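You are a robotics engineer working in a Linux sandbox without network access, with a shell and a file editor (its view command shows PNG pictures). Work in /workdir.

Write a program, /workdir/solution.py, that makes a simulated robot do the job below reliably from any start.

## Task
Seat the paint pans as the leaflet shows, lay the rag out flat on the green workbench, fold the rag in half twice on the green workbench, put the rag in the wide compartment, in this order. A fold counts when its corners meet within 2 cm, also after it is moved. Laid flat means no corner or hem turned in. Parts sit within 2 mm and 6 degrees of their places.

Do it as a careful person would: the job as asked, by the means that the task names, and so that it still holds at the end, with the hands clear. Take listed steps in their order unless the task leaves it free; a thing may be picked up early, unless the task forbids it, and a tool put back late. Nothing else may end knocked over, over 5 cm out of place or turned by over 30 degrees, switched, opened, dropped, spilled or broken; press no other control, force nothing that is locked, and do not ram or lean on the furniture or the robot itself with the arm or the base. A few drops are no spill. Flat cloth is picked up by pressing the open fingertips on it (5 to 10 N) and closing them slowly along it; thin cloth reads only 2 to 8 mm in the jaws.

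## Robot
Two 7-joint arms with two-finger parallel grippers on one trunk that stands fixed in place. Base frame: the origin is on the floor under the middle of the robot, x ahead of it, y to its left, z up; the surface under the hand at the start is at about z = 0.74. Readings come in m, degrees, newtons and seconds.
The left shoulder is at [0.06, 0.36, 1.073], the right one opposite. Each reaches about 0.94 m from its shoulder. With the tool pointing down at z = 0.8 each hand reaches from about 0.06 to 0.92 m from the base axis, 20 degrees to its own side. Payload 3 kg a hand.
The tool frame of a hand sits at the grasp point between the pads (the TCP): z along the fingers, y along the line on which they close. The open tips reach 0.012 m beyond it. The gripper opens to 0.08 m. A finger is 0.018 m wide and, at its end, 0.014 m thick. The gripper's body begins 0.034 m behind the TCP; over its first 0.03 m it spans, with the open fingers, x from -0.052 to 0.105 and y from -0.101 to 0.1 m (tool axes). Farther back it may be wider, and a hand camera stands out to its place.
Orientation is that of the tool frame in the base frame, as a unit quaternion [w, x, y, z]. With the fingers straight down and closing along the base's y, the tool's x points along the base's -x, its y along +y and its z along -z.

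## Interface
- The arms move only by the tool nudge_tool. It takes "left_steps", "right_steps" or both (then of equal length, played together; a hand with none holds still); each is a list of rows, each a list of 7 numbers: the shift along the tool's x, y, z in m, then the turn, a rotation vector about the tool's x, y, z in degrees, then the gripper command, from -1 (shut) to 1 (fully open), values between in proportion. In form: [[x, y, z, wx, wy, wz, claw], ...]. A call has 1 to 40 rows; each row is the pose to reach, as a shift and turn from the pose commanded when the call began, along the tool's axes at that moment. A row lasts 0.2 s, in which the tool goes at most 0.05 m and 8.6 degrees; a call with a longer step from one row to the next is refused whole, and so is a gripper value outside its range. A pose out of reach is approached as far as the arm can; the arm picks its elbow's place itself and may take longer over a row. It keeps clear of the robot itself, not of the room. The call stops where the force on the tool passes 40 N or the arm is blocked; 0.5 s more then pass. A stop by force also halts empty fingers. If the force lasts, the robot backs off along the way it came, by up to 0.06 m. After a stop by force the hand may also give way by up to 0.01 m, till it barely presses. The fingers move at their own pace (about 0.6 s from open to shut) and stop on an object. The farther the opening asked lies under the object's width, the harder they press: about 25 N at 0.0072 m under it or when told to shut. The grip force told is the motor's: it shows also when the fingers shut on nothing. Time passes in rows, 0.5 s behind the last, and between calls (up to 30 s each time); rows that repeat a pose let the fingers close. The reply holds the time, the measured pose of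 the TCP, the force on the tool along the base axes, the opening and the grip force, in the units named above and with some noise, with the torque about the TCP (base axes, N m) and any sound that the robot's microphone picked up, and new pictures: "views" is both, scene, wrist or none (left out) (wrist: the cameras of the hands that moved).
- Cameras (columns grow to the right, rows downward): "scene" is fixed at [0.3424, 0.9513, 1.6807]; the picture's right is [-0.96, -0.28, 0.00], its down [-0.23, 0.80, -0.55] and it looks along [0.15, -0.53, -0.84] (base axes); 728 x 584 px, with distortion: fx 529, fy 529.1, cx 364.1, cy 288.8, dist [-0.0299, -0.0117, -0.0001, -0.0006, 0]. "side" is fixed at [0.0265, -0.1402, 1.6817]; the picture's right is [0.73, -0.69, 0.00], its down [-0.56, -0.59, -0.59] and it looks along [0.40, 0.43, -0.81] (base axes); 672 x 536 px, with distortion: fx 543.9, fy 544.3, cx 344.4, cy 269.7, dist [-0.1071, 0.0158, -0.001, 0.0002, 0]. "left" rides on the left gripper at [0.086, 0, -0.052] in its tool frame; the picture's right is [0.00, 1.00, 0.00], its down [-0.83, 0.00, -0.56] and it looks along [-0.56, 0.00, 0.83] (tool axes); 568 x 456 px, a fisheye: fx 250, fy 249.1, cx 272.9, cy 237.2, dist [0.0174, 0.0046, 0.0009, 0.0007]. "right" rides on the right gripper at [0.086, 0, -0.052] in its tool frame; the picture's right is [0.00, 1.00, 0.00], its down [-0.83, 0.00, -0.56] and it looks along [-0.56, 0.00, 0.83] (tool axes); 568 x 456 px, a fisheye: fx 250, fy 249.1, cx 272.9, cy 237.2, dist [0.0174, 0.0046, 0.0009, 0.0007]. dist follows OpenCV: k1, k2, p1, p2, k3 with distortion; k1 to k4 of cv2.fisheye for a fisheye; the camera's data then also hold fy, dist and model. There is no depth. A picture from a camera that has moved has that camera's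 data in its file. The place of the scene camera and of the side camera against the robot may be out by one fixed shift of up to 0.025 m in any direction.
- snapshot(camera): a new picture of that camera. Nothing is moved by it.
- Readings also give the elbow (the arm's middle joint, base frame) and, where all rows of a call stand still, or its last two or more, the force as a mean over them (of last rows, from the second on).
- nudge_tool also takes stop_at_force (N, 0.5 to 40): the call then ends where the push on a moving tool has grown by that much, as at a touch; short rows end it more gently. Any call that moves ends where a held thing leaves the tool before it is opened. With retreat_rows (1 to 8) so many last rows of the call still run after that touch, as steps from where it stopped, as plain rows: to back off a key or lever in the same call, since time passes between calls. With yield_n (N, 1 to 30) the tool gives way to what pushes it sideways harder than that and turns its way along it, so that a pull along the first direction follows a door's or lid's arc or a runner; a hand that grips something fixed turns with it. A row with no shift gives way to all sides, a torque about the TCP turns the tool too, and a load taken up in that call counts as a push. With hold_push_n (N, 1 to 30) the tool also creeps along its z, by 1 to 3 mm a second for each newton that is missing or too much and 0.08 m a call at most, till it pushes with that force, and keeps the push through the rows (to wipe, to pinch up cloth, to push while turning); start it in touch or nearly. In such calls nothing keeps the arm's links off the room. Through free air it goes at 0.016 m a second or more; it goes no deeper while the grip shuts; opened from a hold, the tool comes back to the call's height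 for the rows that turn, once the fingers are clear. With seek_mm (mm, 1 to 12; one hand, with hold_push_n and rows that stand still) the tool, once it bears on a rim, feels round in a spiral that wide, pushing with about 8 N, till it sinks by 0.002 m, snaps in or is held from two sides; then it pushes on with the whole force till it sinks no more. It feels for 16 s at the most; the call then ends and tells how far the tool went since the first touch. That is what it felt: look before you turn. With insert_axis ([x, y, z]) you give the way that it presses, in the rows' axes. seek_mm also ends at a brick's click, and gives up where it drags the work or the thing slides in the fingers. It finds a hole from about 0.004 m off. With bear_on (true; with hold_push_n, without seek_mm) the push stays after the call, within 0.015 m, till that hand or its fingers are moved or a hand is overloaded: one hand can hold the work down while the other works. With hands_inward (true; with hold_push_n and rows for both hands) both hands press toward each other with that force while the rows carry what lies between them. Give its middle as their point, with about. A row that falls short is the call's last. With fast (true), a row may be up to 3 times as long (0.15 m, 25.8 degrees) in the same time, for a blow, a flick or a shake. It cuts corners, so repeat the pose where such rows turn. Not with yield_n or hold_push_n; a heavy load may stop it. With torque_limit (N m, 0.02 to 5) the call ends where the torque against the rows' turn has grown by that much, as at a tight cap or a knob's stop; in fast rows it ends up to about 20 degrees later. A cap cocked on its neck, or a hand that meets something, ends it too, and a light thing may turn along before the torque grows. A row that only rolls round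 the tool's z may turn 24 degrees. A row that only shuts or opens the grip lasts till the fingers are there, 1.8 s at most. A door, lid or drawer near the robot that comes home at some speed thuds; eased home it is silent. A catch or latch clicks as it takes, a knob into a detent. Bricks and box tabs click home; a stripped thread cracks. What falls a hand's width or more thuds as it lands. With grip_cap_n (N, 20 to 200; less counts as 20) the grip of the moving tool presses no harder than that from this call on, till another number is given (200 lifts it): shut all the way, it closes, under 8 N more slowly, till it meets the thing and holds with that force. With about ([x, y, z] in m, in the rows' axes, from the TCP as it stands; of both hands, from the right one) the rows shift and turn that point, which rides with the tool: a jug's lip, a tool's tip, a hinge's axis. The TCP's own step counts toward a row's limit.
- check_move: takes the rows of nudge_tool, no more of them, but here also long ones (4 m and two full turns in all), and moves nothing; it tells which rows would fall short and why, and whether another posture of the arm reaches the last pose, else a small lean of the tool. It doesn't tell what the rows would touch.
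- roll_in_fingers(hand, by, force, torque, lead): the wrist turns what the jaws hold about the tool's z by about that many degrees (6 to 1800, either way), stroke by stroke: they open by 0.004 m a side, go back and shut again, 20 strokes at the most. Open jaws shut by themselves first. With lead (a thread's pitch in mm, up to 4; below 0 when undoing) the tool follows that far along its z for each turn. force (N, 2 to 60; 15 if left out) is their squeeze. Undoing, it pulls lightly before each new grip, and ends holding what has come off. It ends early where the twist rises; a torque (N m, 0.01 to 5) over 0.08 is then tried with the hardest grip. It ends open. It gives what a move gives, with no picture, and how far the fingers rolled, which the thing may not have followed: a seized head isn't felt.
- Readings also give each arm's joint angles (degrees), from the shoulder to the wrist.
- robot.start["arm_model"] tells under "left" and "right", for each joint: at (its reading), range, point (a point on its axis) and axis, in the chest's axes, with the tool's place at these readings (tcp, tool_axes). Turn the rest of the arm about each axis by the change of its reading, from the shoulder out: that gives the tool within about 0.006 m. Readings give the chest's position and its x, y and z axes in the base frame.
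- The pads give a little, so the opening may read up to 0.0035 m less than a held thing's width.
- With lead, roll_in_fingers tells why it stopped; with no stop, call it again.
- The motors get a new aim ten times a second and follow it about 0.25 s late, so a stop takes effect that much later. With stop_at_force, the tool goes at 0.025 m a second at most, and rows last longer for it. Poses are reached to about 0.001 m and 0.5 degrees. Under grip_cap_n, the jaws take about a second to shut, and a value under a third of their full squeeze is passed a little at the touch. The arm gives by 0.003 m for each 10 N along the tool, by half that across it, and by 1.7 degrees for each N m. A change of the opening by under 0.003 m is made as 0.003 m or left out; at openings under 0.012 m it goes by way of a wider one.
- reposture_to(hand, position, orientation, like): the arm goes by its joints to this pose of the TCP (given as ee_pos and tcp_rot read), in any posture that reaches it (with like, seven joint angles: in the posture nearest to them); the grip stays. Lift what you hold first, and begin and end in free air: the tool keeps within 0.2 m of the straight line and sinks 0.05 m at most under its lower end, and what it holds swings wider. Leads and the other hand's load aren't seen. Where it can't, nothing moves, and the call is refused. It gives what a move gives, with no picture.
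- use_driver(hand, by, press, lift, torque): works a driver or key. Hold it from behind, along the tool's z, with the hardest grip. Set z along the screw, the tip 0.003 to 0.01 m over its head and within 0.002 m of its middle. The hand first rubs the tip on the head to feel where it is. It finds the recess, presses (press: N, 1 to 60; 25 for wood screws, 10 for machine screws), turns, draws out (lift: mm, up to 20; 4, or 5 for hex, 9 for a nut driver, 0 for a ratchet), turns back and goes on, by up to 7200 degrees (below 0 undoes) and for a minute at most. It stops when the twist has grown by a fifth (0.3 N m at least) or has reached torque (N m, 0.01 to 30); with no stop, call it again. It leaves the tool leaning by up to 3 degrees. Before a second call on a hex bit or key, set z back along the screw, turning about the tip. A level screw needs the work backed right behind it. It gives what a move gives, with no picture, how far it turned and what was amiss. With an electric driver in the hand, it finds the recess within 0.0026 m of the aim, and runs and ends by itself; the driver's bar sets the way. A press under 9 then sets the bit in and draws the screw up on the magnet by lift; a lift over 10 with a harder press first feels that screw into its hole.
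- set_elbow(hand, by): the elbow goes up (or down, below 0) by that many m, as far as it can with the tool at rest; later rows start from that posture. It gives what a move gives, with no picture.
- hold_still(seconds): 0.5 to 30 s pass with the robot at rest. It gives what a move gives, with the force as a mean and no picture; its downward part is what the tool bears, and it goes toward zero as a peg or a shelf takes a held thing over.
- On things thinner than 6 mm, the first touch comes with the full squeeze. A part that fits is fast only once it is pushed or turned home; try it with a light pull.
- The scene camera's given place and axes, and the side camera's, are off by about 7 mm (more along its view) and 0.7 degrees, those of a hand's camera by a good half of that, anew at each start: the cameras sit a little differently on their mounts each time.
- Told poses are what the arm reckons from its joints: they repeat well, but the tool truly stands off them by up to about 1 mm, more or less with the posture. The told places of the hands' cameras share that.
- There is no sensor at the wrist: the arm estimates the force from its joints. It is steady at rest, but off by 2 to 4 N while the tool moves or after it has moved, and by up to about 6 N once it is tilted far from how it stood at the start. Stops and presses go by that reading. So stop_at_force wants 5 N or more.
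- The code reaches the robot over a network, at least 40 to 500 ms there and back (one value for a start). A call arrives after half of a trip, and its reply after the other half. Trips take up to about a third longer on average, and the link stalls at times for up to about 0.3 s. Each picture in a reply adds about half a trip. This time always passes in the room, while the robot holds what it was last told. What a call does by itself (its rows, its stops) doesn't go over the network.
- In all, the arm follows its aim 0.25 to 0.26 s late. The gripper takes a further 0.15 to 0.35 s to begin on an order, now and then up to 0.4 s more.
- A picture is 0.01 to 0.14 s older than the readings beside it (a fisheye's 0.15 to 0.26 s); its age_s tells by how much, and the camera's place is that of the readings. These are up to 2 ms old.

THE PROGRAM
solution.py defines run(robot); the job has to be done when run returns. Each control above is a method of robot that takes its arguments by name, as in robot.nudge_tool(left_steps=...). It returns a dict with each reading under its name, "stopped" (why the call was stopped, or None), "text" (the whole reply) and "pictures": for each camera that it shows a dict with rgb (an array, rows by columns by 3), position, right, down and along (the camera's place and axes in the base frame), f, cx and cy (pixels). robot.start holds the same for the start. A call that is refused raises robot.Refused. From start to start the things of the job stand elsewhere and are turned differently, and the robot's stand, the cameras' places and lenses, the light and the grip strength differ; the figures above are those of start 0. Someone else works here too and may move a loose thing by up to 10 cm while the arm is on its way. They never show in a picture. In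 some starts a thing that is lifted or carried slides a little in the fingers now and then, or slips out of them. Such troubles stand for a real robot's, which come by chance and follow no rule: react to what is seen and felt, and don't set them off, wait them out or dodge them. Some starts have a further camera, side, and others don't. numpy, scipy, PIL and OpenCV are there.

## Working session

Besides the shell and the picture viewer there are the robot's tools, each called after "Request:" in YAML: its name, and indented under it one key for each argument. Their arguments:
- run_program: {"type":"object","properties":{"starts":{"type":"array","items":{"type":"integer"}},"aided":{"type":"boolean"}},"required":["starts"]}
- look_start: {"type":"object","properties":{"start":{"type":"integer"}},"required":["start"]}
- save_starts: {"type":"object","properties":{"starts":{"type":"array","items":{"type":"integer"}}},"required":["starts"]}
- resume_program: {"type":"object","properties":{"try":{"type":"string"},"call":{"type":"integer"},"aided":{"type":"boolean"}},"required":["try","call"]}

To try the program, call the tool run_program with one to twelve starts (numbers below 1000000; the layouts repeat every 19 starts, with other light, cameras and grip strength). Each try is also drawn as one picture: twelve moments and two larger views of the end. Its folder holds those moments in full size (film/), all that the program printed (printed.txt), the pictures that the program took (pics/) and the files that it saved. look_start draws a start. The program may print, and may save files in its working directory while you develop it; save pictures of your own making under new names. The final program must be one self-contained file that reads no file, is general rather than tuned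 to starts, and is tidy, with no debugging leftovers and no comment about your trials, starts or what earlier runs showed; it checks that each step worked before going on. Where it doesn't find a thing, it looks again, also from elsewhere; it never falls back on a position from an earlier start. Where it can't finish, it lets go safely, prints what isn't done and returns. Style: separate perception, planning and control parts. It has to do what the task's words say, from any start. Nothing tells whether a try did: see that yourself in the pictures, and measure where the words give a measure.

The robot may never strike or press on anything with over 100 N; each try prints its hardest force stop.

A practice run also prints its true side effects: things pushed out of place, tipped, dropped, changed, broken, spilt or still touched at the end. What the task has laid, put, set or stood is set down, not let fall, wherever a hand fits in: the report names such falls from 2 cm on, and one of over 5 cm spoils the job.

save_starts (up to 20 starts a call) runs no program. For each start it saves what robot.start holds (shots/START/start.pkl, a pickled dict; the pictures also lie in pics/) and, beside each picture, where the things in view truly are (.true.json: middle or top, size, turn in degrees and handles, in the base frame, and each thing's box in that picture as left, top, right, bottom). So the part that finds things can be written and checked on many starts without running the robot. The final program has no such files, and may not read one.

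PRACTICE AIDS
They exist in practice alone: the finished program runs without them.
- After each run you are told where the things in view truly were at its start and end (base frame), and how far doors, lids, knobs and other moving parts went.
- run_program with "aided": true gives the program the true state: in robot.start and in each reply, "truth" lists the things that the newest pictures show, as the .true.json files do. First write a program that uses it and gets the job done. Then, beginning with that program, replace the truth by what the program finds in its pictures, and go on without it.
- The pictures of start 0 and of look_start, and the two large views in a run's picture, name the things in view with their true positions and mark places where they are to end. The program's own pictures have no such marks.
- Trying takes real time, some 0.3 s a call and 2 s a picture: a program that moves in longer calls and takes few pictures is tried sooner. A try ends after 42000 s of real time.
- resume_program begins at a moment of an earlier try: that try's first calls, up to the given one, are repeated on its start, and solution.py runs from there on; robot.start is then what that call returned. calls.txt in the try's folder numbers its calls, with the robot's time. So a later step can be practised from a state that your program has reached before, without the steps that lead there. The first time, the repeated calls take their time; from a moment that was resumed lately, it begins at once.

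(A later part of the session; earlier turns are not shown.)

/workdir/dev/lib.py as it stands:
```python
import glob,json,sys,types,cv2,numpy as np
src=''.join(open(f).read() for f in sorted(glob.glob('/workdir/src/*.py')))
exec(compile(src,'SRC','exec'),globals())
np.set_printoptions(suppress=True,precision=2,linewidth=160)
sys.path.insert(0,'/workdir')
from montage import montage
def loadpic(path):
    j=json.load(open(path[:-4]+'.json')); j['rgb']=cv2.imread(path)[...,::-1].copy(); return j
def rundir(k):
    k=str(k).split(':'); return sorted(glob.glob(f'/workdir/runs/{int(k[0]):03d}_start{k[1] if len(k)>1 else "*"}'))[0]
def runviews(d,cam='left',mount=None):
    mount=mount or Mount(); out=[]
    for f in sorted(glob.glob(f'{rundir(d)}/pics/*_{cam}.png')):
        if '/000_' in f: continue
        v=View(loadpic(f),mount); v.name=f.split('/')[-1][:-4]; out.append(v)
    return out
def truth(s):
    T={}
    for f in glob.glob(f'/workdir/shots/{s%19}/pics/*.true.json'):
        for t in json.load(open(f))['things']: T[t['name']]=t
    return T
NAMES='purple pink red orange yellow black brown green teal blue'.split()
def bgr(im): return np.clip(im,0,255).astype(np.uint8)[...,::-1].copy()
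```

```bash
cd /workdir; cat src/e_rag.py src/f_tips.py
```

```text
# ======================================================================================
# Perception: the bench and the rag
# ======================================================================================

@dataclass(frozen=True)
class Area:
    """A level rectangle, between two corners in a frame."""
    frame: Frame
    low: np.ndarray
    high: np.ndarray

    @property
    def z(self):
        return float(self.frame.origin[2])

    def place(self, x, y):
        return self.frame.to_base([x, y, 0.0])

    def edge(self, x):
        """A frame on the right-hand edge, with y pointing inward."""
        return self.frame.moved([x, self.low[1], 0.0])

    def holds(self, points, margin=0.0):
        local = self.frame.to_local(points)[..., :2]
        return ((local > self.low + margin) & (local < self.high - margin)).all(-1)


def disc(radius):
    return cv2.getStructuringElement(cv2.MORPH_ELLIPSE, (2 * radius + 1,) * 2)


def hues(image):
    return image / (image.sum(-1, keepdims=True) + 10)


def warmth(image):
    """Below zero for the green bench, above zero for cream cloth and wood."""
    return hues(image) @ np.float32([2, -1, -1])


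def paleness(image):
    """Higher for cream cloth than for wood, also across its stripes."""
    return cv2.morphologyEx(cv2.GaussianBlur(2.5 * hues(image)[..., 2], (0, 0), 1.0), cv2.MORPH_CLOSE, disc(8))


def largest_patch(mask):
    labels, count = ndimage.label(mask)
    return labels == 1 + np.bincount(labels.ravel(), minlength=2)[1:].argmax() if count else mask


def find_bench(view, board):
    """The free part of the bench's top beside the paint board, or None."""
    frame = board.moved([0.0, BOARD[0][1], BENCH_LEVEL])
    grid = Grid(frame.to_base([0.0, -0.3, 0.0]), 0.55, frame.origin[2], 0.003)
    points = grid.points()
    local = frame.to_local(points)
    image = view.colours(points)
    seen = view.shows(points) & (local[..., 1] < 0)
    hue = cv2.GaussianBlur(hues(image), (0, 0), 1.0)
    beside = hue[seen & (abs(local[..., :2] - [0.0, -0.2]) < 0.17).all(-1)]
    if not len(beside):
        return None
    greenness = beside[:, 1] - beside[:, 0]
    top = np.median(beside[greenness >= np.percentile(greenness, 60)], axis=0)
    green = (seen & (np.linalg.norm(hue - top, axis=-1) < 0.04)).astype(np.uint8)
    green = largest_patch(cv2.morphologyEx(green, cv2.MORPH_OPEN, disc(3)) > 0)
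    if green.sum() * grid.step ** 2 < 0.1:
        return None
    return Area(frame, np.percentile(local[green, :2], 0.3, axis=0), np.array([local[green, 0].max(), 0.0]))


def cover(view, point, hue):
    """What share of the ground round a point has this hue."""
    image = view.colours(Grid(point, 0.04, point[2], 0.002).points())
    return float((np.linalg.norm(cv2.GaussianBlur(hues(image), (0, 0), 1.0) - hue, axis=-1) < 0.02).mean())


@dataclass(frozen=True)
class Corner:
    """A point of the rag's outline, with the directions in which its two sides leave it.

    Its trust, from 0 to 1, tells how much it looks like a true corner that lies open.
    """
    point: np.ndarray
    sides: np.ndarray
    trust: float

    @property
    def inward(self):
        return unit(self.sides.sum(0))

    @property
    def angle(self):
        return float(np.degrees(np.arccos(np.clip(self.sides[0] @ self.sides[1], -1, 1))))


class Cloth:
    """The rag as one picture from above shows it, laid onto a level just over the area that it lies on."""

    STEP = 0.001

    def __init__(self, view, area, layers=1, tone=warmth):
        self.view, self.area = view, area
        self.grid = Grid(view.camera.origin, 0.4, area.z + layers * LOOSE_LAYER, self.STEP)
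        points = self.grid.points()
        image = view.colours(points)
        local = view.camera.to_local(points)
        seen = view.shows(points) & (local[..., 1] < 0.3 * local[..., 2]) & area.holds(points, 0.004)
        tones, shade = cv2.GaussianBlur(tone(image), (0, 0), 1.0), image[..., 0]
        ground = seen & (tones <= np.percentile(tones[seen], 35))
        lift = tones - np.median(tones[ground])
        mask = (seen & ((lift > 0.115) | (lift > 0.05) & (shade > 1.6 * np.median(shade[ground])))).astype(np.uint8)
        mask = largest_patch(cv2.morphologyEx(mask, cv2.MORPH_OPEN, disc(2)) > 0).astype(np.uint8)
        self.mask = self._sharpened(mask, shade, seen)
        self.hues = hues(image)
        self.stripes = self.mask & (self.hues[..., 0] - self.hues[..., 1] > 0.085)
        self.size = float(self.mask.sum()) * self.STEP ** 2
        self.cut_off = bool((cv2.dilate(self.mask.astype(np.uint8), disc(3)).astype(bool) & ~seen).any())
        outlines = cv2.findContours(self.mask.astype(np.uint8), cv2.RETR_EXTERNAL, cv2.CHAIN_APPROX_NONE)[0]
        self.outline = self._resampled(max(outlines, key=len)[:, 0, ::-1]) if self.size > 0.002 else None

    @property
    def middle(self):
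        return self.grid.place(ndimage.center_of_mass(self.mask))[:2]

    @property
    def hue(self):
        return np.median(self.hues[self.mask], axis=0)

    @staticmethod
    def _sharpened(mask, shade, seen):
        """Mends the notches of paint stains, and puts the edge midway between cloth and bench."""
        def local_mean(weights, spread):
            weights = weights.astype(np.float32)
            return cv2.GaussianBlur(shade * weights, (0, 0), spread) / (cv2.GaussianBlur(weights, (0, 0), spread) + 1e-6)

        hull = cv2.morphologyEx(mask, cv2.MORPH_CLOSE, disc(18))
        core, near = cv2.erode(mask, disc(3)) > 0, cv2.dilate(hull, disc(3)) > 0
        cloth, bench = local_mean(core, 12), local_mean(seen & ~near, 12)
        mask = core | (near & seen & (shade > bench + 0.42 * (cloth - bench)))
        return ndimage.binary_fill_holes(largest_patch(cv2.morphologyEx(mask.astype(np.uint8), cv2.MORPH_OPEN, disc(1)) > 0))

    def _resampled(self, cells):
        """The outline as points a step apart."""
        points = ndimage.gaussian_filter1d(self.grid.place(cells)[:, :2], 1.5, axis=0, mode="wrap")
        way = np.concatenate([[0.0], np.cumsum(np.linalg.norm(np.diff(points, axis=0), axis=1))])
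        return np.transpose([np.interp(np.arange(0, way[-1], self.STEP), way, values) for values in points.T])

    def corners(self):
        """The places where the outline juts out."""
        ahead, behind = (np.roll(self.outline, shift, axis=0) - self.outline for shift in (-28, 28))
        sharpness = (ahead * behind).sum(1) / np.linalg.norm(ahead, axis=1) / np.linalg.norm(behind, axis=1)
        juts = self.grid.read(self.mask, self.outline + (ahead + behind) / 4) > 0.5
        sharpness = np.where(juts, sharpness, -1.0)
        peaks = (sharpness == ndimage.maximum_filter1d(sharpness, 41, mode="wrap")) & (sharpness > -0.75)
        return [self._corner(index) for index in np.flatnonzero(peaks)]

    def _corner(self, index):
        middles, sides, bends = [], [], []
        for way in (1, -1):
            run = self.outline.take(index + way * np.arange(5, 46), axis=0, mode="wrap")
            _, spreads, axes = np.linalg.svd(run - run.mean(0))
            middles.append(run.mean(0))
            sides.append(axes[0] * np.sign(axes[0] @ (run[-1] - run[0])))
            bends.append(spreads[1] / np.sqrt(len(run)))
        point = self.outline[index]
        tip = crossing(*zip(middles, sides))
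        blunt = length(tip - point)
        corner = Corner(tip if blunt < 0.006 else point, np.array(sides), 0.0)
        square = np.exp(-(max(0.0, corner.angle - 92, 0.5 * (84 - corner.angle)) / 16) ** 2)
        crisp = np.exp(-(max(bends) / 0.003) ** 2 - (max(0.0, blunt - 0.003) / 0.008) ** 2)
        stripe = max(self._stripe_along(corner.point, a, b) for a, b in (sides, sides[::-1]))
        return replace(corner, trust=float(square * crisp * (0.35 + 0.65 * stripe)))

    def _stripe_along(self, point, side, other):
        """How fully a stripe runs beside this side of a corner, as it does along a hem."""
        across = unit(other - (other @ side) * side)
        spots = (point + np.linspace(0.012, 0.045, 12)[:, None, None] * side
                 + np.linspace(0.006, 0.05, 45)[:, None] * across)
        red = self.grid.read(self.stripes, spots) > 0.5
        return float((red[:, 8:32].any(1) & ~red[:, :4].any(1)).mean())

    def box(self):
        """The corners of the least rectangle round the rag."""
        return cv2.boxPoints(cv2.minAreaRect((self.outline * 1000).astype(np.float32))).astype(float) / 1000

    def quad(self):
        """Where the four sides of the outline would meet, in turn, judged by their stretches near each corner."""
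        box, points = self.box(), []
        for k, corner in enumerate(box):
            lines = []
            for neighbour in (box[k - 1], box[(k + 1) % 4]):
                along = unit(neighbour - corner)
                local = (self.outline - corner) @ np.transpose([along, square_to(along)])
                run = local[(local[:, 0] > 0.024) & (local[:, 0] < 0.075) & (abs(local[:, 1]) < 0.024)]
                slope, offset = np.polyfit(*run.T, 1) if len(run) > 20 else (0.0, 0.0)
                lines.append((corner + offset * square_to(along), along + slope * square_to(along)))
            points.append(crossing(*lines))
        return np.array(points)

    def tip_height(self, corner, other_view):
        """How high the tip at this corner stands, which is where a picture from elsewhere agrees best on it."""
        eye = self.view.camera.origin
        ray = at_height(self.outline[(self.outline @ (corner - self.middle)).argmax()], self.grid.z) - eye

        def likeness(height):
            spot = eye + ray * (self.area.z + height - eye[2]) / ray[2]
            patch = Grid(spot, 0.008, spot[2], self.STEP).points()
            return np.corrcoef([view.colours(patch)[..., 0].ravel() for view in (self.view, other_view)])[0, 1]

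        return float(max(np.arange(-0.004, 0.035, 0.001), key=likeness))

    def frame(self, near_yaw):
        """A frame on the ground in the middle of the rag, along its sides."""
        box = self.box()
        return Frame.level(at_height(box.mean(0), self.area.z), wrapped(heading(box[1] - box[0]), near_yaw, 90))

    def corner_frame(self, angle):
        """A frame on the corner that points this way, with x along the diagonal into the rag."""
        quad = self.quad()
        before, corner, after = np.roll(quad, 1 - (quad @ toward(angle)).argmax(), axis=0)[:3]
        return Frame.level(at_height(corner, self.area.z + LOOSE_LAYER), heading(unit(before - corner) + unit(after - corner)))

    def reach(self, frame):
        """How far the cloth extends from a frame on it along its y, across a band."""
        places = np.meshgrid(np.linspace(-0.035, 0.035, 25), np.arange(0.0, RAG_SIDE, self.STEP), [0.0])
        covered = self.grid.read(self.mask, frame.to_base(np.stack(places, -1)[:, :, 0]))
        return float(np.median(covered.sum(0)) - 0.5) * self.STEP

    def gaps(self, points):
        """How far points lie from the outline."""
        return np.linalg.norm(np.asarray(points)[:, None] - self.outline, axis=-1).min(1)


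class Tips:
    """The corner of the folded rag where its tips meet, as a close picture shows it on the ground.

    The corner's frame has its x along the diagonal, into the rag. Seen aslant from outside, a raised
    tip seems to lie farther in, so that its height adds to the gap.
    """

    STEP = 0.0005

    def __init__(self, view, corner):
        spots = Grid([0.025, 0.0], np.array([0.045, 0.03]), 0.0, self.STEP).points()
        image = view.colours(corner.to_base(spots))
        smooth = cv2.GaussianBlur(image, (0, 0), 1.0)
        inner = spots[..., 0] > 0.045
        tint = np.linalg.norm(hues(smooth) - np.median(hues(smooth)[inner], axis=0), axis=-1)
        cloth = ((tint < 0.03) & (smooth[..., 0] > 0.5 * np.median(smooth[inner, 0]))).astype(np.uint8)
        cloth = cv2.morphologyEx(cv2.morphologyEx(cloth, cv2.MORPH_OPEN, disc(2)), cv2.MORPH_CLOSE, disc(8))
        cloth = np.logical_or.accumulate(largest_patch(cloth > 0) | inner)
        marks = cv2.morphologyEx((cloth & (tint > 0.025)).astype(np.uint8), cv2.MORPH_OPEN, disc(1))
        edges = self._edges(np.log(image.sum(-1) + 20), cloth & (cv2.dilate(marks, disc(4)) == 0), inner)
        edges[~cloth] = -1.0
        edges[cloth.argmax(0), np.arange(cloth.shape[1])] = 1.0
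        # The top layer ends at the innermost line of edges, so depth is favoured as far as a tip may lie.
        depth = np.cumsum(cloth, axis=0) * self.STEP
        gains = edges + 0.4 * np.sqrt(np.minimum(depth / 0.03, 1.0)) - 20 * np.maximum(0.0, depth - 0.035)
        self.outline, self.border = (spots[rows, np.arange(len(rows)), :2] for rows in (cloth.argmax(0), self._best_line(gains)))

    @property
    def points(self):
        """The top layer's tip, and those of the layers that jut out from under it."""
        lines = [(self.border, 0)] + [(self.outline, angle) for angle in (-22, 0, 22)]
        return np.array([line[(line @ toward(angle)).argmin()] for line, angle in lines])

    @property
    def gap(self):
        return float(np.linalg.norm(self.points[:, None] - self.points, axis=-1).max())

    @staticmethod
    def _edges(level, plain, inner):
        """From 0 to 1, how surely a thin edge runs through each cell of plain cloth."""
        weights = plain.astype(np.float32)
        coarse = cv2.GaussianBlur(level * weights, (0, 0), 2.0) / (cv2.GaussianBlur(weights, (0, 0), 2.0) + 1e-6)
        fine = cv2.GaussianBlur(weights * (level - coarse), (0, 0), 0.7)
        strokes = [cv2.line(np.zeros((13, 13), np.float32), (0, 6 - rise), (12, 6 + rise), 1 / 13) for rise in (-6, -3, 0, 3, 6)]
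        strength = np.max([abs(cv2.filter2D(fine, -1, stroke)) for stroke in strokes], axis=0)
        least = max(0.008, 4 * np.median(strength[inner & plain]))
        return np.minimum(1.0, 1.3 * strength / np.maximum(least, ndimage.maximum_filter1d(strength, 9, axis=0))) ** 2

    @staticmethod
    def _best_line(gains):
        """The row in each column of the unbroken line across the raster that gains most."""
        steps, totals, moves = np.arange(-3, 4), gains[:, 0], []
        for column in gains.T[1:]:
            options = np.array([np.roll(totals, -step) - 0.3 * max(0, abs(step) - 1) for step in steps])
            totals = options.max(0) + column
            moves.append(steps[options.argmax(0)])
        rows = [totals.argmax()]
        for move in moves[::-1]:
            rows.append((rows[-1] + move[rows[-1]]) % len(gains))
        return rows[::-1]
```

```bash
cd /workdir; cat src/o_rag_work.py src/n_rag.py
```

```text
# ======================================================================================
# Control: laying out, folding and stowing the rag
# ======================================================================================

class RagWork(RagHands):
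    """Opens the rag out on the bench, folds it twice and lays it in the wide compartment."""

    # After how many handlings in all the rag counts as worn, and is given up.
    WORN_AFTER, MOST_HANDLINGS = 10, 240
    MOST_STEPS, MOST_MENDS = 40, 10
    # Where the bench's right-hand edge is used.
    CORNER_SITE, STRIP_SITE, PAD_SITE = 0.28, 0.19, 0.125

    def __init__(self, arms, board):
        super().__init__(arms, board)
        self.handlings = iter(range(self.MOST_HANDLINGS))

    # Opening the rag out.

    def lay_flat(self):
        """Works on the rag till it lies flat. Gives it, and the way in which it was last drawn out.

        A curl that outlasts many steps is left to the checks after each fold.
        """
        progress, mends, juts = Progress(), 0, cycle(CURL_JUTS)
        for step, handling in enumerate(self.handlings):
            cloth, curled, worn = self.look(), [], handling >= self.WORN_AFTER
            if is_flat(cloth, worn):
                slack = CURL_SLACK if mends < self.MOST_MENDS / 2 else MOST_CURL
                curled = list(cloth.box()[self.tip_heights(cloth, cloth.box()) > slack])
                if not curled or step > self.MOST_STEPS:
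                    return cloth, progress.drawn
            mends, turned_in = mends + 1, turned_corners(cloth, worn)
            if mends > self.MOST_MENDS or not (curled or turned_in):
                self.lay_anew(cloth, progress)
                mends = 0
            elif curled:
                self.uncurl(cloth, curled, next(juts))
            else:
                self.turn_out(cloth, turned_in)
        raise Unfinished("the rag does not lie flat, and is neither folded nor stowed")

    def lay_anew(self, cloth, progress):
        """Takes the rag up and draws it out over the bench."""
        pinch = plan_opening(cloth, progress, self.arms.shoulders, self.obstacles, self.touch_height())
        if pinch is None:
            raise Unfinished("the rag lies out of reach")
        if self.pinch(pinch.poses):
            progress.note_lay(cloth, pinch, self.lay_by_both(pinch) if len(pinch.poses) == 2 else self.lay_by_one(pinch))
        else:
            progress.missed += [pose.position for hand, pose in pinch.poses.items() if hand not in self.holding()]
            self.let_go()

    def guard_corner(self, cloth, corner, jut):
        """Turns the rag toward having a corner jut over the edge. Once it does, sets the right hand's fingers just
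        over it and the left hand's on the rag, and gives the poses in which the left hand draws it back."""
        arms, edge = self.arms, self.edge(self.CORNER_SITE)
        slide, juts = plan_corner_slide(cloth.middle, corner, jut, edge, self.touch_height())
        self.slide(slide)
        self.spot = slide.goal
        guard, draw = plan_corner_draw(jut, edge, self.touch_height())
        if not juts or not self.press({"right": guard, **draw.poses}):
            return []
        touch = arms.pose("right").position
        for height in (0.006, GUARD_GAP):
            arms.slide("right", touch + UP * height)
        return draw.path(arms.pose("left"))

    def draw(self, path):
        self.arms.grip(["left"], None, rows=4, push=self.FIRM_PUSH)
        self.arms.go("left", *path, rest=1, push=self.FIRM_PUSH)

    def turn_out(self, cloth, corners):
        """Unfolds a turned-in corner by drawing it through between the edge and the fingers."""
        corner = min(corners, key=lambda corner: corner[1])
        path = self.guard_corner(cloth, corner, float(np.clip(2 * cloth.gaps([corner])[0], 0.036, 0.06)))
        if path:
            self.draw(path)
            self.rise(SIDES, 0.07)

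    def uncurl(self, cloth, corners, jut):
        """Takes the curl out of a corner by bending it down over the edge in two places."""
        path = self.guard_corner(cloth, min(corners, key=lambda corner: corner[1]), jut)
        if path:
            for stretch in (path[:2], path[2:]):
                self.arms.go("right", *plan_corner_bend(self.edge(self.CORNER_SITE)), step=0.008)
                self.draw(stretch)
            self.rise(SIDES, 0.07)

    def lay_by_one(self, pinch):
        """Draws the rag out along the bench with the one hand that holds it. Gives the way it was drawn."""
        arms = self.arms
        for hand in self.holding():
            self.rise(pinch.poses, max(0.0, self.bench.z + self.SAFE_HEIGHT - arms.pose(hand).position[2]))
            self.part_hands()
            self.make_room(hand)
            path, forward = plan_lone_lay(hand, pinch, arms.shoulders[hand], replace(self.bench.frame, origin=self.home))
            raised = arms.pose(hand).blend(path[0], 0.3).at(path[0].position[2])
            if self.carry({hand: [raised, path[0]]}, step=0.03, rest=5) and self.carry({hand: path[1:]}, step=0.018):
                self.spread([hand], forward)
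                self.spot = self.home
                return forward
        self.let_go()
        return np.zeros(2)

    def lay_by_both(self, pinch):
        """Hangs the rag from both hands and draws it out, free edge first. Gives the way it was drawn."""
        stations = HEM_LAY if pinch.is_hem else LONG_LAY
        taken = Hold.of({hand: self.arms.pose(hand) for hand in pinch.poses})
        way = 1 if pinch.outward @ toward(taken.angle) > 0 else -1
        hanging = replace(taken, middle=self.home + UP * stations[0][1], angle=self.board.yaw)
        lifted = taken.at(self.bench.z + 0.27)
        if not (self.rise(pinch.poses, 0.05) and self.carry(paths_of([lifted] + lifted.swung_to(hanging)), step=0.03)):
            return self.lay_by_one(pinch)
        half = self.tauten(hanging, RAG_SIDE / 2 - SETBACK if pinch.is_hem else 0.16)
        holds = replace(hanging, half=half, splay=0.0 if half > 0.07 else taken.splay).laying(stations, way, self.bench.z)
        if len(self.holding()) < 2 or not self.carry(paths_of(holds[:1]), step=0.025, rest=5):
            return self.lay_by_one(pinch)
        if not self.carry(paths_of(holds[1:]), step=0.015):
            self.arms.follow(paths_of(holds[-1:]), step=0.015)
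        self.spread(pinch.poses, way * toward(hanging.angle))
        self.spot = self.home
        return way * toward(hanging.angle)

    def tauten(self, hold, most):
        """Draws the hands apart till the cloth between them is straight. Gives half of their distance."""
        if hold.half > most - 0.008:
            return hold.half
        if self.arms.follow(paths_of([replace(hold, half=most - 0.003)]), step=0.005, stop_at_force=6):
            return most - 0.003
        return length(self.arms.pose("left").position - self.arms.pose("right").position) / 2 - 0.003

    # Folding.

    def fold_once(self, cloth, drawn):
        """Halves the flat rag. Gives the strip, and 1 if its fold lies toward the back of the bench or -1 if toward the front."""
        taken, way = plan_first_fold(cloth, drawn, self.touch_height())
        forward = way * toward(self.board.yaw)
        self.spot = self.home + at_height(0.04 * forward, 0.0)
        holds = replace(taken, middle=self.spot, angle=self.board.yaw).laying(FOLD_LAY, way, self.bench.z)
        lifted = taken.at(holds[0].middle[2])
        if not (self.pinch(taken.poses(0.05)) and self.carry(paths_of([lifted]), step=0.015)
                and self.carry(paths_of(lifted.swung_to(holds[0])), step=0.02, rest=5) and self.carry(paths_of(holds[1:]), step=0.015)):
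            raise Setback("the rag is not folded")
        self.release(SIDES, forward)
        strip = self.look(2)
        if not has_shape(strip, RAG_SIDE, HALF_SIDE, 0.009):
            raise Setback("the first fold is not true")
        if self.tip_heights(strip, [strip.corner_frame(self.board.yaw - 90 - 45 * way).origin[:2]])[0] > MOST_CURL:
            raise Setback("a corner stands up that the second fold would tuck in")
        return strip, way

    def fold_again(self, strip, way):
        """Turns the right-hand end of the strip over onto the other. Gives the pad, and the heading of its four corners."""
        arms, edge = self.arms, self.edge(self.STRIP_SITE)
        span = np.sort(side_lengths(strip.quad()))[2:].mean()
        for _ in range(5):
            line = strip_line(strip, way, edge)
            slide = plan_strip_slide(line, way, edge, self.touch_height(2))
            if slide is not None:
                self.slide(slide)
                self.spot = edge.to_base([STRIP_OFFSET * way, HALF_SIDE, 0.0])
            else:
                grasp = EdgeGrasp("right", on_edge(line, edge))
                self.travel({"left": self.over(line.origin, 0.33)})
                if self.take(grasp, 2):
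                    break
            strip = self.look(2)
        else:
            raise Setback("the rag is not folded a second time")
        band = grasp.frame.moved([0.0, HALF_SIDE, 0.0])
        far_end = HALF_SIDE + Cloth(arms.look("left"), self.bench, 2).reach(band)
        self.travel({"left": self.aside("left", 0.5)})
        if not self.carry({"right": grasp.arc(far_end, span, -STRIP_DRIFT * way)}, step=0.012, rest=2):
            raise Setback("the rag is not folded a second time")
        self.release(["right"], grasp.frame.axes[:2, 1])
        self.spot = band.to_base([STRIP_OFFSET * way, far_end - 1.5 * HALF_SIDE, 0.0])
        corner_heading, pad = grasp.frame.yaw + 90 + 45 * way, self.look(4, 0.3)
        self.tamp([max(pad.quad(), key=lambda corner: corner @ toward(corner_heading))], pad.middle, 4)
        pad = self.look(4, 0.3)
        if not has_shape(pad, HALF_SIDE, HALF_SIDE, 0.012):
            raise Setback("the second fold is not true")
        return pad, corner_heading

    # Stowing.

    def take_corners(self, pad, corner_heading):
        """Takes the pad into the left hand by its four corners, which holds them together."""
        edge = self.edge(self.PAD_SITE)
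        self.travel({"right": self.aside("right", 0.75)})
        for _ in range(5):
            diagonal = pad_diagonal(pad, corner_heading)
            slide = plan_pad_slide(diagonal, edge, self.arms.shoulders["left"], self.touch_height(6))
            if slide is not None:
                self.slide(slide)
                self.spot, corner_heading = slide.goal, edge.yaw - 90
            elif self.take(plan_corner_grasp(on_edge(diagonal, edge), self.arms.shoulders["left"]), 4):
                return
            pad = self.look(4, 0.3)
        raise Setback("the folded rag could not be taken up")

    def stow(self, tray):
        """Lays the held pad into the wide compartment."""
        taken, path = self.arms.pose("left"), plan_stow(tray)
        hanging = Pose(taken.position + self.bench.frame.axes @ [0.0, 0.1, 0.27], taken.yaw)
        lift = [taken.shifted(UP * 0.03), taken.blend(hanging, 0.5).shifted([0.0, -0.02, 0.02]), hanging]
        if (self.carry({"left": lift}, step=0.018, rest=3) and self.carry({"left": path[:1]}, step=0.03, rest=6)
                and self.carry({"left": path[1:]}, step=0.012, rest=1)):
            self.release(["left"], unit(path[-1].lean))
        floor = compartment(tray)
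        pad = Cloth(self.view_from(self.over(floor.frame.origin, 0.3)), floor, 4, paleness)
        if pad.outline is None or not has_shape(pad, HALF_SIDE, HALF_SIDE, 0.02):
            raise Setback("the rag does not lie folded in the compartment")
        if self.tip_gap(pad, tray.yaw + 135) > MOST_GAP:
            raise Setback("the rag is in the compartment, but its corners do not meet")
        self.travel({"left": self.aside("left")})

    def fetch(self, tray, hue):
        """Takes the rag back onto the bench if it lies in the box."""
        for _ in range(4):
            view = self.view_from(self.over(tray.to_base([0.03, 0.12, 0.0])))
            spot = max(fetching_spots(tray), key=lambda spot: cover(view, spot, hue))
            if cover(view, spot, hue) < 0.4:
                return
            pose = Pose(at_height(spot, spot[2] - self.bench.z + self.touch_height(4)), tray.yaw, opening=0.06)
            if self.pinch({"left": pose}):
                self.lay_by_one(Pinch({"left": pose}, tray.axes[:2, 1], 0.0))
            else:
                self.let_go()


# ======================================================================================
# Control: seeing and handling the rag
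# ======================================================================================

class RagHands:
    """The looks, moves and grips of which the work on the rag is made."""

    SAFE_HEIGHT = 0.15
    LEAST_HOLD = 0.0008
    LIGHT_PUSH, PUSH, FIRM_PUSH, GRIP = 5, 7, 10, 60

    def __init__(self, arms, board):
        self.arms, self.board = arms, board
        self.obstacles = [Block(board, *pair) for pair in (BOARD, BOX, LEAFLET)]
        self.bench = None
        self.front = None
        self.home = None
        self.spot = None

    # Moving and looking.

    def travel(self, goals):
        """Takes empty hands to their poses by way of a height that clears the rag."""
        paths, safe = {}, self.board.origin[2] + BENCH_LEVEL + self.SAFE_HEIGHT
        for hand, goal in goals.items():
            if self.arms.is_wound(hand):
                self.arms.unwind(hand, self.aside(hand))
            now = self.arms.pose(hand)
            paths[hand] = [now.at(max(now.position[2], safe)), goal.at(max(goal.position[2], safe)), goal]
        self.arms.follow(paths, rest=2)
        return all(self.arms.is_at(hand, goal) for hand, goal in goals.items())

    def wide_holds(self, poses):
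        """The holds that swing both hands, well apart and facing each other, from square on to over these poses."""
        near = Hold.of(poses)
        wide = replace(near, half=max(near.half, 0.125), splay=0.0).at(self.bench.z + self.SAFE_HEIGHT)
        square = replace(wide, angle=wide.angle - np.sign(wide.angle) * max(0.0, abs(wide.angle) - 20))
        return [square] + square.swung_to(wide)

    def approach(self, poses):
        """Brings one hand or both to just over their poses. Tells whether they got there."""
        hovers = {hand: pose.shifted(UP * 0.07) for hand, pose in poses.items()}
        if len(poses) == 1:
            self.make_room(*poses)
            return self.travel(hovers)
        holds = self.wide_holds(poses)
        if self.travel(holds[0].poses(poses["left"].opening)):
            self.arms.follow({hand: path + [hovers[hand]] for hand, path in paths_of(holds).items()}, rest=2)
        return all(self.arms.is_at(hand, hover) for hand, hover in hovers.items())

    def part_hands(self):
        """Swings hands that stand one behind the other back to their own sides."""
        poses = {hand: self.arms.pose(hand) for hand in self.arms.shoulders}
        if (poses["left"].position - poses["right"].position)[1] < 0.22:
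            self.arms.follow(paths_of(self.wide_holds(poses)[::-1]))

    def aside(self, hand, distance=0.36):
        """A pose in which a hand is out of the other's way and out of its pictures."""
        return Pose(self.board.to_base([-0.1, BOARD[0][1] - 0.25 + distance * SIDES[hand], 0.26]), -30.0 * SIDES[hand])

    def is_aside(self, hand):
        beyond = self.arms.pose(hand).position - self.aside(hand).position
        return beyond[1] * SIDES[hand] > -0.03 and beyond[2] > -0.03

    def make_room(self, hand):
        """Takes the other hand out of this one's way."""
        for other in set(SIDES) - {hand}:
            if not self.is_aside(other):
                self.travel({other: self.aside(other).opened(0.05)})

    def view_from(self, pose):
        self.travel({"left": pose} if self.is_aside("right") else {"left": pose, "right": self.aside("right")})
        return self.arms.look("left")

    def over(self, point, height=0.4):
        """The pose, within the left arm's reach, that best looks down on a point."""
        pose = overhead(point, height)
        offset = at_height(pose.position - self.arms.shoulders["left"], 0.0)
        return pose.shifted(-max(0.0, length(offset) - 0.69) * unit(offset))

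    def locate_bench(self):
        """Finds the free part of the bench, and on it the home for the rag, in easy reach of both arms."""
        for x in (-0.08, 0.05, -0.15):
            view = self.view_from(self.over(self.board.to_base([x, BOARD[0][1] - 0.25, BENCH_LEVEL]), 0.42))
            self.bench = find_bench(view, self.board)
            if self.bench is not None:
                shoulder = self.bench.frame.to_local(self.arms.shoulders["left"])
                self.front = max(self.bench.low[0], shoulder[0] + 0.225)
                self.home = self.spot = self.bench.place(max(shoulder[0] + 0.525, self.front + 0.24), self.bench.low[1] + 0.205)
                return
        raise Unfinished("the free part of the workbench was not found")

    def edge(self, site):
        """The frame on the bench's right-hand edge at a site, counted from as near the front as the arms work well."""
        return self.bench.edge(self.front + site)

    def look(self, layers=1, height=0.4):
        """Sees the whole rag from straight above."""
        elsewhere = iter(([0.0, 0.04, 0.0], [-0.14, 0.04, 0.0], [0.14, 0.04, 0.0]) * 2)
        for _ in range(6):
            pose = self.over(self.spot, height)
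            cloth = Cloth(self.view_from(pose), self.bench, layers)
            if cloth.outline is None:
                self.spot, height = self.home + next(elsewhere), 0.44
                continue
            self.spot = at_height(cloth.middle, self.bench.z)
            if length(self.over(self.spot, height).position - pose.position) < (0.02 if cloth.cut_off else 0.06):
                return cloth
        raise Unfinished("the rag was not found on the workbench")

    def tip_gap(self, pad, corner_heading):
        """How far apart the four tips of the folded rag lie. What the slanting view adds to the steep one is height."""
        corner = pad.corner_frame(corner_heading)
        aslant, steep = (Tips(self.view_from(pose), corner).gap for pose in plan_tip_views(corner))
        return float(np.hypot(steep, max(0.0, aslant - steep)))

    def tip_heights(self, cloth, corners):
        """How high the tips at these corners stand, by a second look from the side."""
        view = self.view_from(self.over(self.spot + 0.22 * self.bench.frame.axes[:, 1]))
        return np.array([cloth.tip_height(corner, view) for corner in corners])

    # Handling.

    def holding(self):
        return [hand for hand, opening in self.arms.openings.items() if opening == 0 and self.arms.width(hand) > self.LEAST_HOLD]

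    def touch_height(self, layers=1):
        """The height of the TCP at which the fingertips are just clear of so many layers."""
        return self.bench.z + TIP_REACH + 0.006 + layers * PRESSED_LAYER

    def press(self, poses):
        """Sets the fingertips on the cloth. Tells whether the hands got there."""
        if not self.approach(poses):
            return False
        self.arms.tare(poses)
        self.touch_down(poses, self.PUSH)
        return True

    def touch_down(self, poses, push):
        """Lowers the fingertips till they bear on the cloth."""
        self.arms.follow({hand: [pose.shifted(UP * 0.006)] for hand, pose in poses.items()}, step=0.022)
        for _ in range(3):
            self.arms.grip(poses, None, rows=9, push=push)
            if min(map(self.arms.load, poses)) > push / 2:
                return

    def tamp(self, corners, middle, layers=1):
        """Presses corners down, so that one that stands up is laid outward."""
        plans = [plan_tamp(corner, unit(middle - corner), self.arms.shoulders, self.touch_height(layers)) for corner in corners]
        for hand, path in sorted(plans, key=lambda plan: plan[0]):
            self.make_room(hand)
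            if self.travel({hand: path[0]}):
                self.arms.tare([hand])
                self.arms.go(hand, *path[1:], step=0.013)
                self.arms.grip([hand], None, rows=6, push=self.PUSH)

    def pinch(self, poses):
        """Presses the open fingers on the cloth and shuts them, more firmly again after a miss. Tells whether all hands hold it."""
        if not self.press(poses):
            return False
        self.arms.grip(poses, 0.0, push=self.PUSH, grip_cap_n=self.GRIP)
        for _ in range(2):
            for hand in sorted(set(poses) - set(self.holding())):
                self.arms.go(hand, poses[hand].shifted(UP * 0.015).opened(None))
                self.arms.grip([hand], poses[hand].opening)
                self.touch_down({hand: poses[hand]}, self.FIRM_PUSH)
                self.arms.grip([hand], 0.0, push=self.FIRM_PUSH, grip_cap_n=self.GRIP)
        return set(self.holding()) == set(poses)

    def slide(self, slide):
        """Moves the cloth over the bench under the fingertips, which keeps its layers together."""
        arms = self.arms
        if self.press(slide.poses):
            arms.follow({hand: slide.path(arms.pose(hand)) for hand in slide.poses}, rest=1, push=self.PUSH)
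        self.rise(slide.poses, 0.07)
        self.part_hands()

    def take(self, grasp, layers):
        """Grips cloth that juts over the edge. Tells whether just its layers are in the fingers, and backs out if not."""
        arms, hand, way_in = self.arms, grasp.hand, grasp.way_in()
        if not self.travel({hand: way_in[0]}):
            return False
        if arms.go(hand, *way_in[1:3], step=0.012, rest=1) and arms.go(hand, *way_in[3:], step=0.007, rest=1):
            arms.go(hand, *grasp.closing(), rest=2, grip_cap_n=self.GRIP)
            arms.grip([hand], 0.0, rows=4)
            if (layers - 0.5) * SQUEEZED_LAYER < arms.width(hand) < 2 * layers * SQUEEZED_LAYER:
                return True
            arms.go(hand, *grasp.closing()[-3::-1])
        arms.go(hand, *way_in[::-1], step=0.012)
        return False

    def carry(self, paths, **options):
        """Follows the paths with the rag. Tells whether all hands still hold it."""
        self.arms.follow(paths, **options)
        return set(paths) <= set(self.holding())

    def rise(self, hands, height):
        return self.carry({hand: [self.arms.pose(hand).shifted(UP * height)] for hand in hands}, step=0.025)

    def spread(self, hands, forward, opening=0.05, onward=0.02):
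        """Lets go on the bench so that the fingers smooth their pleat out toward the free edge."""
        arms = self.arms
        arms.tare(hands)
        arms.grip(hands, None, rows=6, push=self.LIGHT_PUSH)
        strokes = [(width / 2, width) for width in np.linspace(0.012, opening, round(opening / 0.006))] + [(opening / 2 + onward, opening)]
        arms.follow({hand: [arms.pose(hand).shifted(at_height(forward * advance, 0.0)).opened(width)
                            for advance, width in strokes] for hand in hands}, step=0.008, rest=2, push=self.LIGHT_PUSH)
        self.rise(hands, 0.08)

    def release(self, hands, forward):
        """Opens the fingers a little while drawing them off the cloth, whose held edge then drops flat."""
        self.arms.follow({hand: [self.arms.pose(hand).shifted(at_height(advance * forward, rise)).opened(opening)
                                 for advance, rise, opening in RELEASE] for hand in hands}, step=0.01)
        self.rise(hands, 0.07)

    def let_go(self):
        """Lowers what the hands still hold onto the bench, opens them and takes them clear."""
        arms, hands = self.arms, list(self.arms.shoulders)
        lowered = {hand: [arms.pose(hand).at(min(arms.pose(hand).position[2], self.bench.z + 0.05))] for hand in self.holding()}
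        if lowered:
            arms.follow(lowered, step=0.02)
        arms.grip(hands, 0.05)
        self.rise(hands, 0.06)
        self.part_hands()
```

```bash
cd /workdir; cat src/i_plan_fold.py
```

```text
# ======================================================================================
# Planning: sliding, folding and stowing the rag
# ======================================================================================

# The first fold hangs the rag by its middle line and lays it down: advance, height, lean.
FOLD_LAY = ((-0.24, 0.192, 15), (-0.228, 0.172, 15), (-0.09, 0.148, 5), (-0.04, 0.12, 5), (0.02, 0.06, 10), (0.07, 0.03, 20))
# The second fold turns one end over like a page: share of the way, height, outward lean.
FOLD_ARC = ((0.04, 0.03, 30), (0.25, 0.075, 15), (0.5, 0.09, 0), (0.75, 0.065, -15), (0.92, 0.03, -25), (1.0, 0.016, -25))
# The folded rag hangs by its four corners and is laid along a diagonal of the compartment.
STOW_LAY = ((-0.146, 0.25, 15), (-0.136, 0.205, 15), (-0.046, 0.165, 25), (0.024, 0.09, 30), (0.061, 0.046, 30))
# Where the under fingertip holds cloth that juts over the bench's edge: inward, height.
EDGE_HOLD = (-0.006, 0.002)
RELEASE = ((0.005, 0.0, 0.02), (0.015, 0.002, 0.03), (0.02, 0.005, 0.03), (0.05, 0.03, 0.03))  # advance, rise, opening
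RELEASE_CREEP = 0.002
HALF_SIDE, HALF_DIAGONAL = RAG_SIDE / 2, RAG_SIDE / np.sqrt(2)
SLIDE_OPENING = 0.07
GUARD_GAP = 0.0012
MOST_GAP = 0.018
CURL_JUTS, STRIP_JUT, PAD_JUT = (0.034, 0.05), 0.028, 0.038
# The top half of the first fold comes out this much too long.
FOLD_EXCESS = 0.006
# Toward its open side: where the strip is taken, and how far the taken end is led as it turns over.
STRIP_OFFSET, STRIP_DRIFT = 0.012, 0.004


@dataclass(frozen=True)
class Slide:
    """A move of cloth over the bench under pressing fingers: a pivot goes to a goal, and all turns about it."""
    poses: dict
    pivot: np.ndarray
    goal: np.ndarray
    turn: float

    def path(self, pose):
        """The poses, a short step apart, of a hand that sets out from this one."""
        shift = at_height(self.goal - self.pivot, 0.0)
        radius = max(length((start.position - self.pivot)[:2]) for start in self.poses.values())
        count = 1 + int(max((length(shift) + radius * np.radians(abs(self.turn))) / 0.008, abs(self.turn) / 5))
        return [replace(pose, position=self.pivot + share * shift + turned(UP * share * self.turn) @ (pose.position - self.pivot),
                        yaw=pose.yaw + share * self.turn) for share in np.arange(1, count + 1) / count]


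@dataclass(frozen=True)
class EdgeGrasp:
    """A grasp of cloth that juts over the bench's edge, with one finger under it and one over it.

    Its frame lies on the edge, with y along the cloth. The hand leans outward, and by its swing along the edge.
    """
    hand: str
    frame: Frame
    lean: float = 35.0
    swing: float = 0.0

    def pose(self, inward, height, lean, opening=None):
        """The pose with the tip of the under finger at this place."""
        pose = Pose(np.zeros(3), self.frame.yaw, (self.frame.axes @ [self.swing, -lean, 0.0])[:2], opening)
        _, closing, along = pose.frame.axes.T
        return pose.shifted(self.frame.to_base([0.0, inward, height]) - TIP_REACH * along + closing * (opening or 0.002) / 2)

    def way_in(self):
        """The poses that take the under finger round the edge, as deep as the other one allows."""
        depth = 0.01 - MAX_OPENING * np.sin(np.radians(self.lean))
        places = ((-0.048, 0.05), (-0.048, depth), (-0.014, depth), (-0.01, -0.01), EDGE_HOLD)
        return [self.pose(*place, self.lean, MAX_OPENING) for place in places]

    def closing(self):
        """The poses that shut the fingers while the under one stands still."""
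        return [self.pose(*EDGE_HOLD, self.lean, opening) for opening in (*np.linspace(0.072, 0.014, 8), 0.0, 0.0)]

    def arc(self, far_end, span, drift):
        """The poses that bring the held end of a strip of this span onto its far end, which lies so far inward."""
        start = EDGE_HOLD[0]
        way = 2 * (far_end - start) - span - RELEASE_CREEP
        return [self.pose(start + share * way, height, lean).shifted(share * drift * self.frame.axes[:, 0])
                for share, height, lean in FOLD_ARC]


def has_shape(cloth, long, short, slack):
    """Whether the rag's outline is a rectangle with these sides, so that its layers lie true on each other."""
    quad = cloth.quad()
    misfit = abs(np.sort(side_lengths(quad)) - [short, short, long, long]).max()
    return misfit < slack and skew(quad) < 0.015 and 0.92 < cloth.size / (long * short) < 1.04


def plan_tip_views(corner):
    """The poses that look closely at a corner from outside: aslant, and steeply."""
    target, yaw = corner.to_base([0.0085, 0.0, 0.004]), wrapped(corner.yaw, -90)
    return [viewpoint(target, yaw, pitch, distance) for pitch, distance in ((-15, 0.125), (26, 0.15))]


def plan_corner_slide(middle, corner, jut, edge, z):
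    """The next turn of the open rag toward having this corner jut over the edge, and whether it is the last."""
    middle = at_height(middle, z)
    angle = wrapped(heading(corner - middle[:2]) + 90, edge.yaw)
    if abs(angle - edge.yaw) < 60:
        goal = edge.to_base([0.0, length(corner - middle[:2]) - jut, 0.0])
        return Slide(Hold(middle, angle, 0.145).poses(SLIDE_OPENING), middle, goal, edge.yaw - angle), True
    way = np.sign(edge.yaw - angle)
    start = wrapped(angle, edge.yaw - 15 * way, 90)
    goal = edge.to_base([0.03, HALF_DIAGONAL + 0.02, 0.0])
    return Slide(Hold(middle, start, 0.145).poses(SLIDE_OPENING), middle, goal, edge.yaw + 45 * way - start), False


def plan_corner_draw(jut, edge, z):
    """The pose of shut fingers that guard a jutting corner, and the slide that draws it through under them."""
    guard = Pose(at_height(edge.to_base([0.0, 0.007, 0.0]), z), edge.yaw + 90, opening=0.0)
    pull = Pose(at_height(edge.to_base([0.0, 2 * HALF_DIAGONAL - jut - 0.065, 0.0]), z), edge.yaw - 90, opening=0.045)
    return guard, Slide({"left": pull}, pull.position, pull.position + (jut + 0.022) * edge.axes[:, 1], 0.0)


def plan_corner_bend(edge):
    """The poses in which shut fingers push a jutting corner down just beyond the edge, and rise again."""
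    return [Pose(edge.to_base([0.0, -0.0145, TIP_REACH + height]), edge.yaw + 90) for height in (0.006, -0.006, -0.006, 0.025)]


def plan_first_fold(cloth, drawn, z):
    """The hold on the ends of the line along which the rag is halved, and the way to lay it: 1 forward, -1 backward.

    The hem that was last held comes to lie underneath.
    """
    quad = cloth.quad()
    middles = (quad + np.roll(quad, 1, axis=0)) / 2
    holds = [Hold(at_height((a + b) / 2, z), wrapped(heading(a - b) - 90, 0.0, 180), length(a - b) / 2 - SETBACK)
             for a, b in (middles[::2], middles[1::2])]
    hold = min(holds, key=lambda hold: abs(hold.angle))
    way = -1 if drawn @ toward(hold.angle) < 0 else 1
    return replace(hold, middle=hold.middle - at_height(way * FOLD_EXCESS / 2 * toward(hold.angle), 0.0)), way


def strip_line(strip, way, edge):
    """The frame at the far end of the once folded rag, on the line along which it is taken."""
    frame = strip.frame(edge.yaw)
    return frame.moved([-STRIP_OFFSET * way, strip.reach(frame), 0.0])


def plan_strip_slide(line, way, edge, z):
    """The slide that lets the near end of the strip jut over the edge, or None if it does."""
    goal = edge.to_base([0.0, RAG_SIDE - STRIP_JUT, 0.0])
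    off = edge.to_local(line.to_base([0.0, -RAG_SIDE, 0.0])) + [0.0, STRIP_JUT, 0.0]
    if abs(off[0]) < 0.015 and abs(off[1]) < 0.007 and abs(line.yaw - edge.yaw) < 4:
        return None
    hold = Hold(at_height(line.to_base([STRIP_OFFSET * way, -HALF_SIDE, 0.0]), z), line.yaw, 0.095)
    return Slide(hold.poses(SLIDE_OPENING), line.origin, goal, edge.yaw - line.yaw)


def on_edge(frame, edge):
    """The frame moved along its y to where it meets the edge."""
    return frame.moved([0.0, -edge.to_local(frame.origin)[1] / (frame.axes[:, 1] @ edge.axes[:, 1]), 0.0])


def pad_diagonal(pad, corner_heading):
    """The frame in the middle of the twice folded rag whose y points away from its four corners."""
    return pad.frame(corner_heading + 45).moved(np.zeros(3), UP * 45)


def plan_pad_slide(diagonal, edge, shoulder, z):
    """The slide that lets the four corners jut over the edge, or None if they do."""
    goal, turn = edge.to_base([0.0, HALF_DIAGONAL / 2 - PAD_JUT, 0.0]), wrapped(edge.yaw - diagonal.yaw)
    off = edge.to_local(diagonal.origin) - edge.to_local(goal)
    if abs(off[0]) < 0.015 and abs(off[1]) < 0.006 and abs(turn) < 6:
        return None
    yaw = wrapped(diagonal.yaw + 45, heading(goal - shoulder) - 45 - turn / 2, 90)
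    return Slide({"left": Pose(at_height(diagonal.origin, z), yaw, opening=SLIDE_OPENING)}, diagonal.origin, goal, turn)


def plan_corner_grasp(frame, shoulder):
    """The left hand's grasp of the four corners, leaning outward as far as its arm reaches."""
    grasps = [EdgeGrasp("left", frame, lean, swing) for lean, swing in ((35, -10), (33, -13), (30, -15), (27, -15))]
    return next((grasp for grasp in grasps if length(grasp.way_in()[1].backed(WRIST_LENGTH).position - shoulder) < 0.79), grasps[-1])


def compartment(tray):
    return Area(tray.moved(COMPARTMENT_MIDDLE), -COMPARTMENT_HALF, COMPARTMENT_HALF)


def plan_stow(tray):
    """The poses that lay the hanging pad into the compartment, toward the corner nearest the left arm."""
    line = compartment(tray).frame.moved(np.zeros(3), UP * 135)
    return [Pose(line.to_base([advance, 0.0, height]), line.yaw - 270, lean * toward(line.yaw)) for advance, height, lean in STOW_LAY]


def fetching_spots(tray):
    """Places in the box where both fingers can close on level ground: in the wide compartment, and along the rows of pans."""
    floor = [tray.to_base(COMPARTMENT_MIDDLE + [x, y, 0.0]) for x, y in product(np.linspace(-0.05, 0.05, 5), repeat=2)]
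    return floor + [seat_frame(tray, well).origin for well in (1, 2, 3, 6, 7, 8)]
```

```bash
cd /workdir; cat runs/089_start14[389]/printed.txt; cat dev/rounds.py; python dev/rounds.py 89:143 89:148
```

```text
The pans are seated, and the rag lies folded in the wide compartment.
Setback: the corners of the folded rag do not meet.
Setback: the corners of the folded rag do not meet.
The pans are seated, and the rag lies folded in the wide compartment.
Setback: the second fold is not true.
Setback: a corner stands up that the second fold would tuck in.
Setback: a corner stands up that the second fold would tuck in.
Setback: the first fold is not true.
Setback: the second fold is not true.
Setback: the corners of the folded rag do not meet.
Setback: the corners of the folded rag do not meet.
Setback: the corners of the folded rag do not meet.
Setback: the corners of the folded rag do not meet.
Setback: a corner stands up that the second fold would tuck in.
Setback: a corner stands up that the second fold would tuck in.
Setback: a corner stands up that the second fold would tuck in.
Not done: a corner stands up that the second fold would tuck in.
# rounds.py RUN:START ... : per round: strip, pad before/after tamp, slanted close-up, stowed close-up
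exec(open('/workdir/dev/lib.py').read())
rows=[]
for k in sys.argv[1:]:
    fs=sorted(glob.glob(rundir(k)+'/pics/*_left.png'),key=lambda f:int(f.split('/')[-1].split('_')[0]))[40:]
    V=[View(loadpic(f),Mount()) for f in fs]; H=[v.camera.origin[2]-.74 for v in V]; N=[int(f.split('/')[-1].split('_')[0]) for f in fs]
    def top(i,half=.11):
        v=V[i]; g=Grid(v.camera.origin,.2,.744,.002); m=largest_patch(warmth(v.colours(g.points()))>.05) if 0 else None
        im=bgr(v.colours(Grid(v.camera.origin,half,.744,half/110).points())); return cv2.resize(im,(220,220))
    def close(i): return cv2.resize(cv2.imread(fs[i])[170:330,200:360],(220,220),interpolation=cv2.INTER_CUBIC)
    for i in range(3,len(V)):
        if abs(H[i]-.3)<.02 and abs(H[i-1]-.33)<.012 and V[i].camera.origin[1]<.3:
            j=i
            while j+1<len(V) and abs(H[j+1]-.3)<.02 and V[j+1].camera.origin[1]<.3: j+=1
            r=[top(i-2,.19),top(i,.13),top(j,.13)]
            has=j+1<len(V) and H[j+1]<.2
            r.append(close(j+1) if has else np.zeros((220,220,3),np.uint8))
            st=[q for q in range(j+3,min(j+12,len(V))) if H[q]<.2 and V[q].camera.origin[1]>.4] if has and j+3<len(V) and V[j+3].camera.origin[1]>.3 else []
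            r.append(close(st[0]) if st else np.zeros((220,220,3),np.uint8))
            im=np.ascontiguousarray(np.hstack(r)); cv2.putText(im,f'{k} {N[i]}',(4,16),0,.55,(0,255,255),2); rows.append(im)
montage(rows,'v/a.png',2,.85)
```

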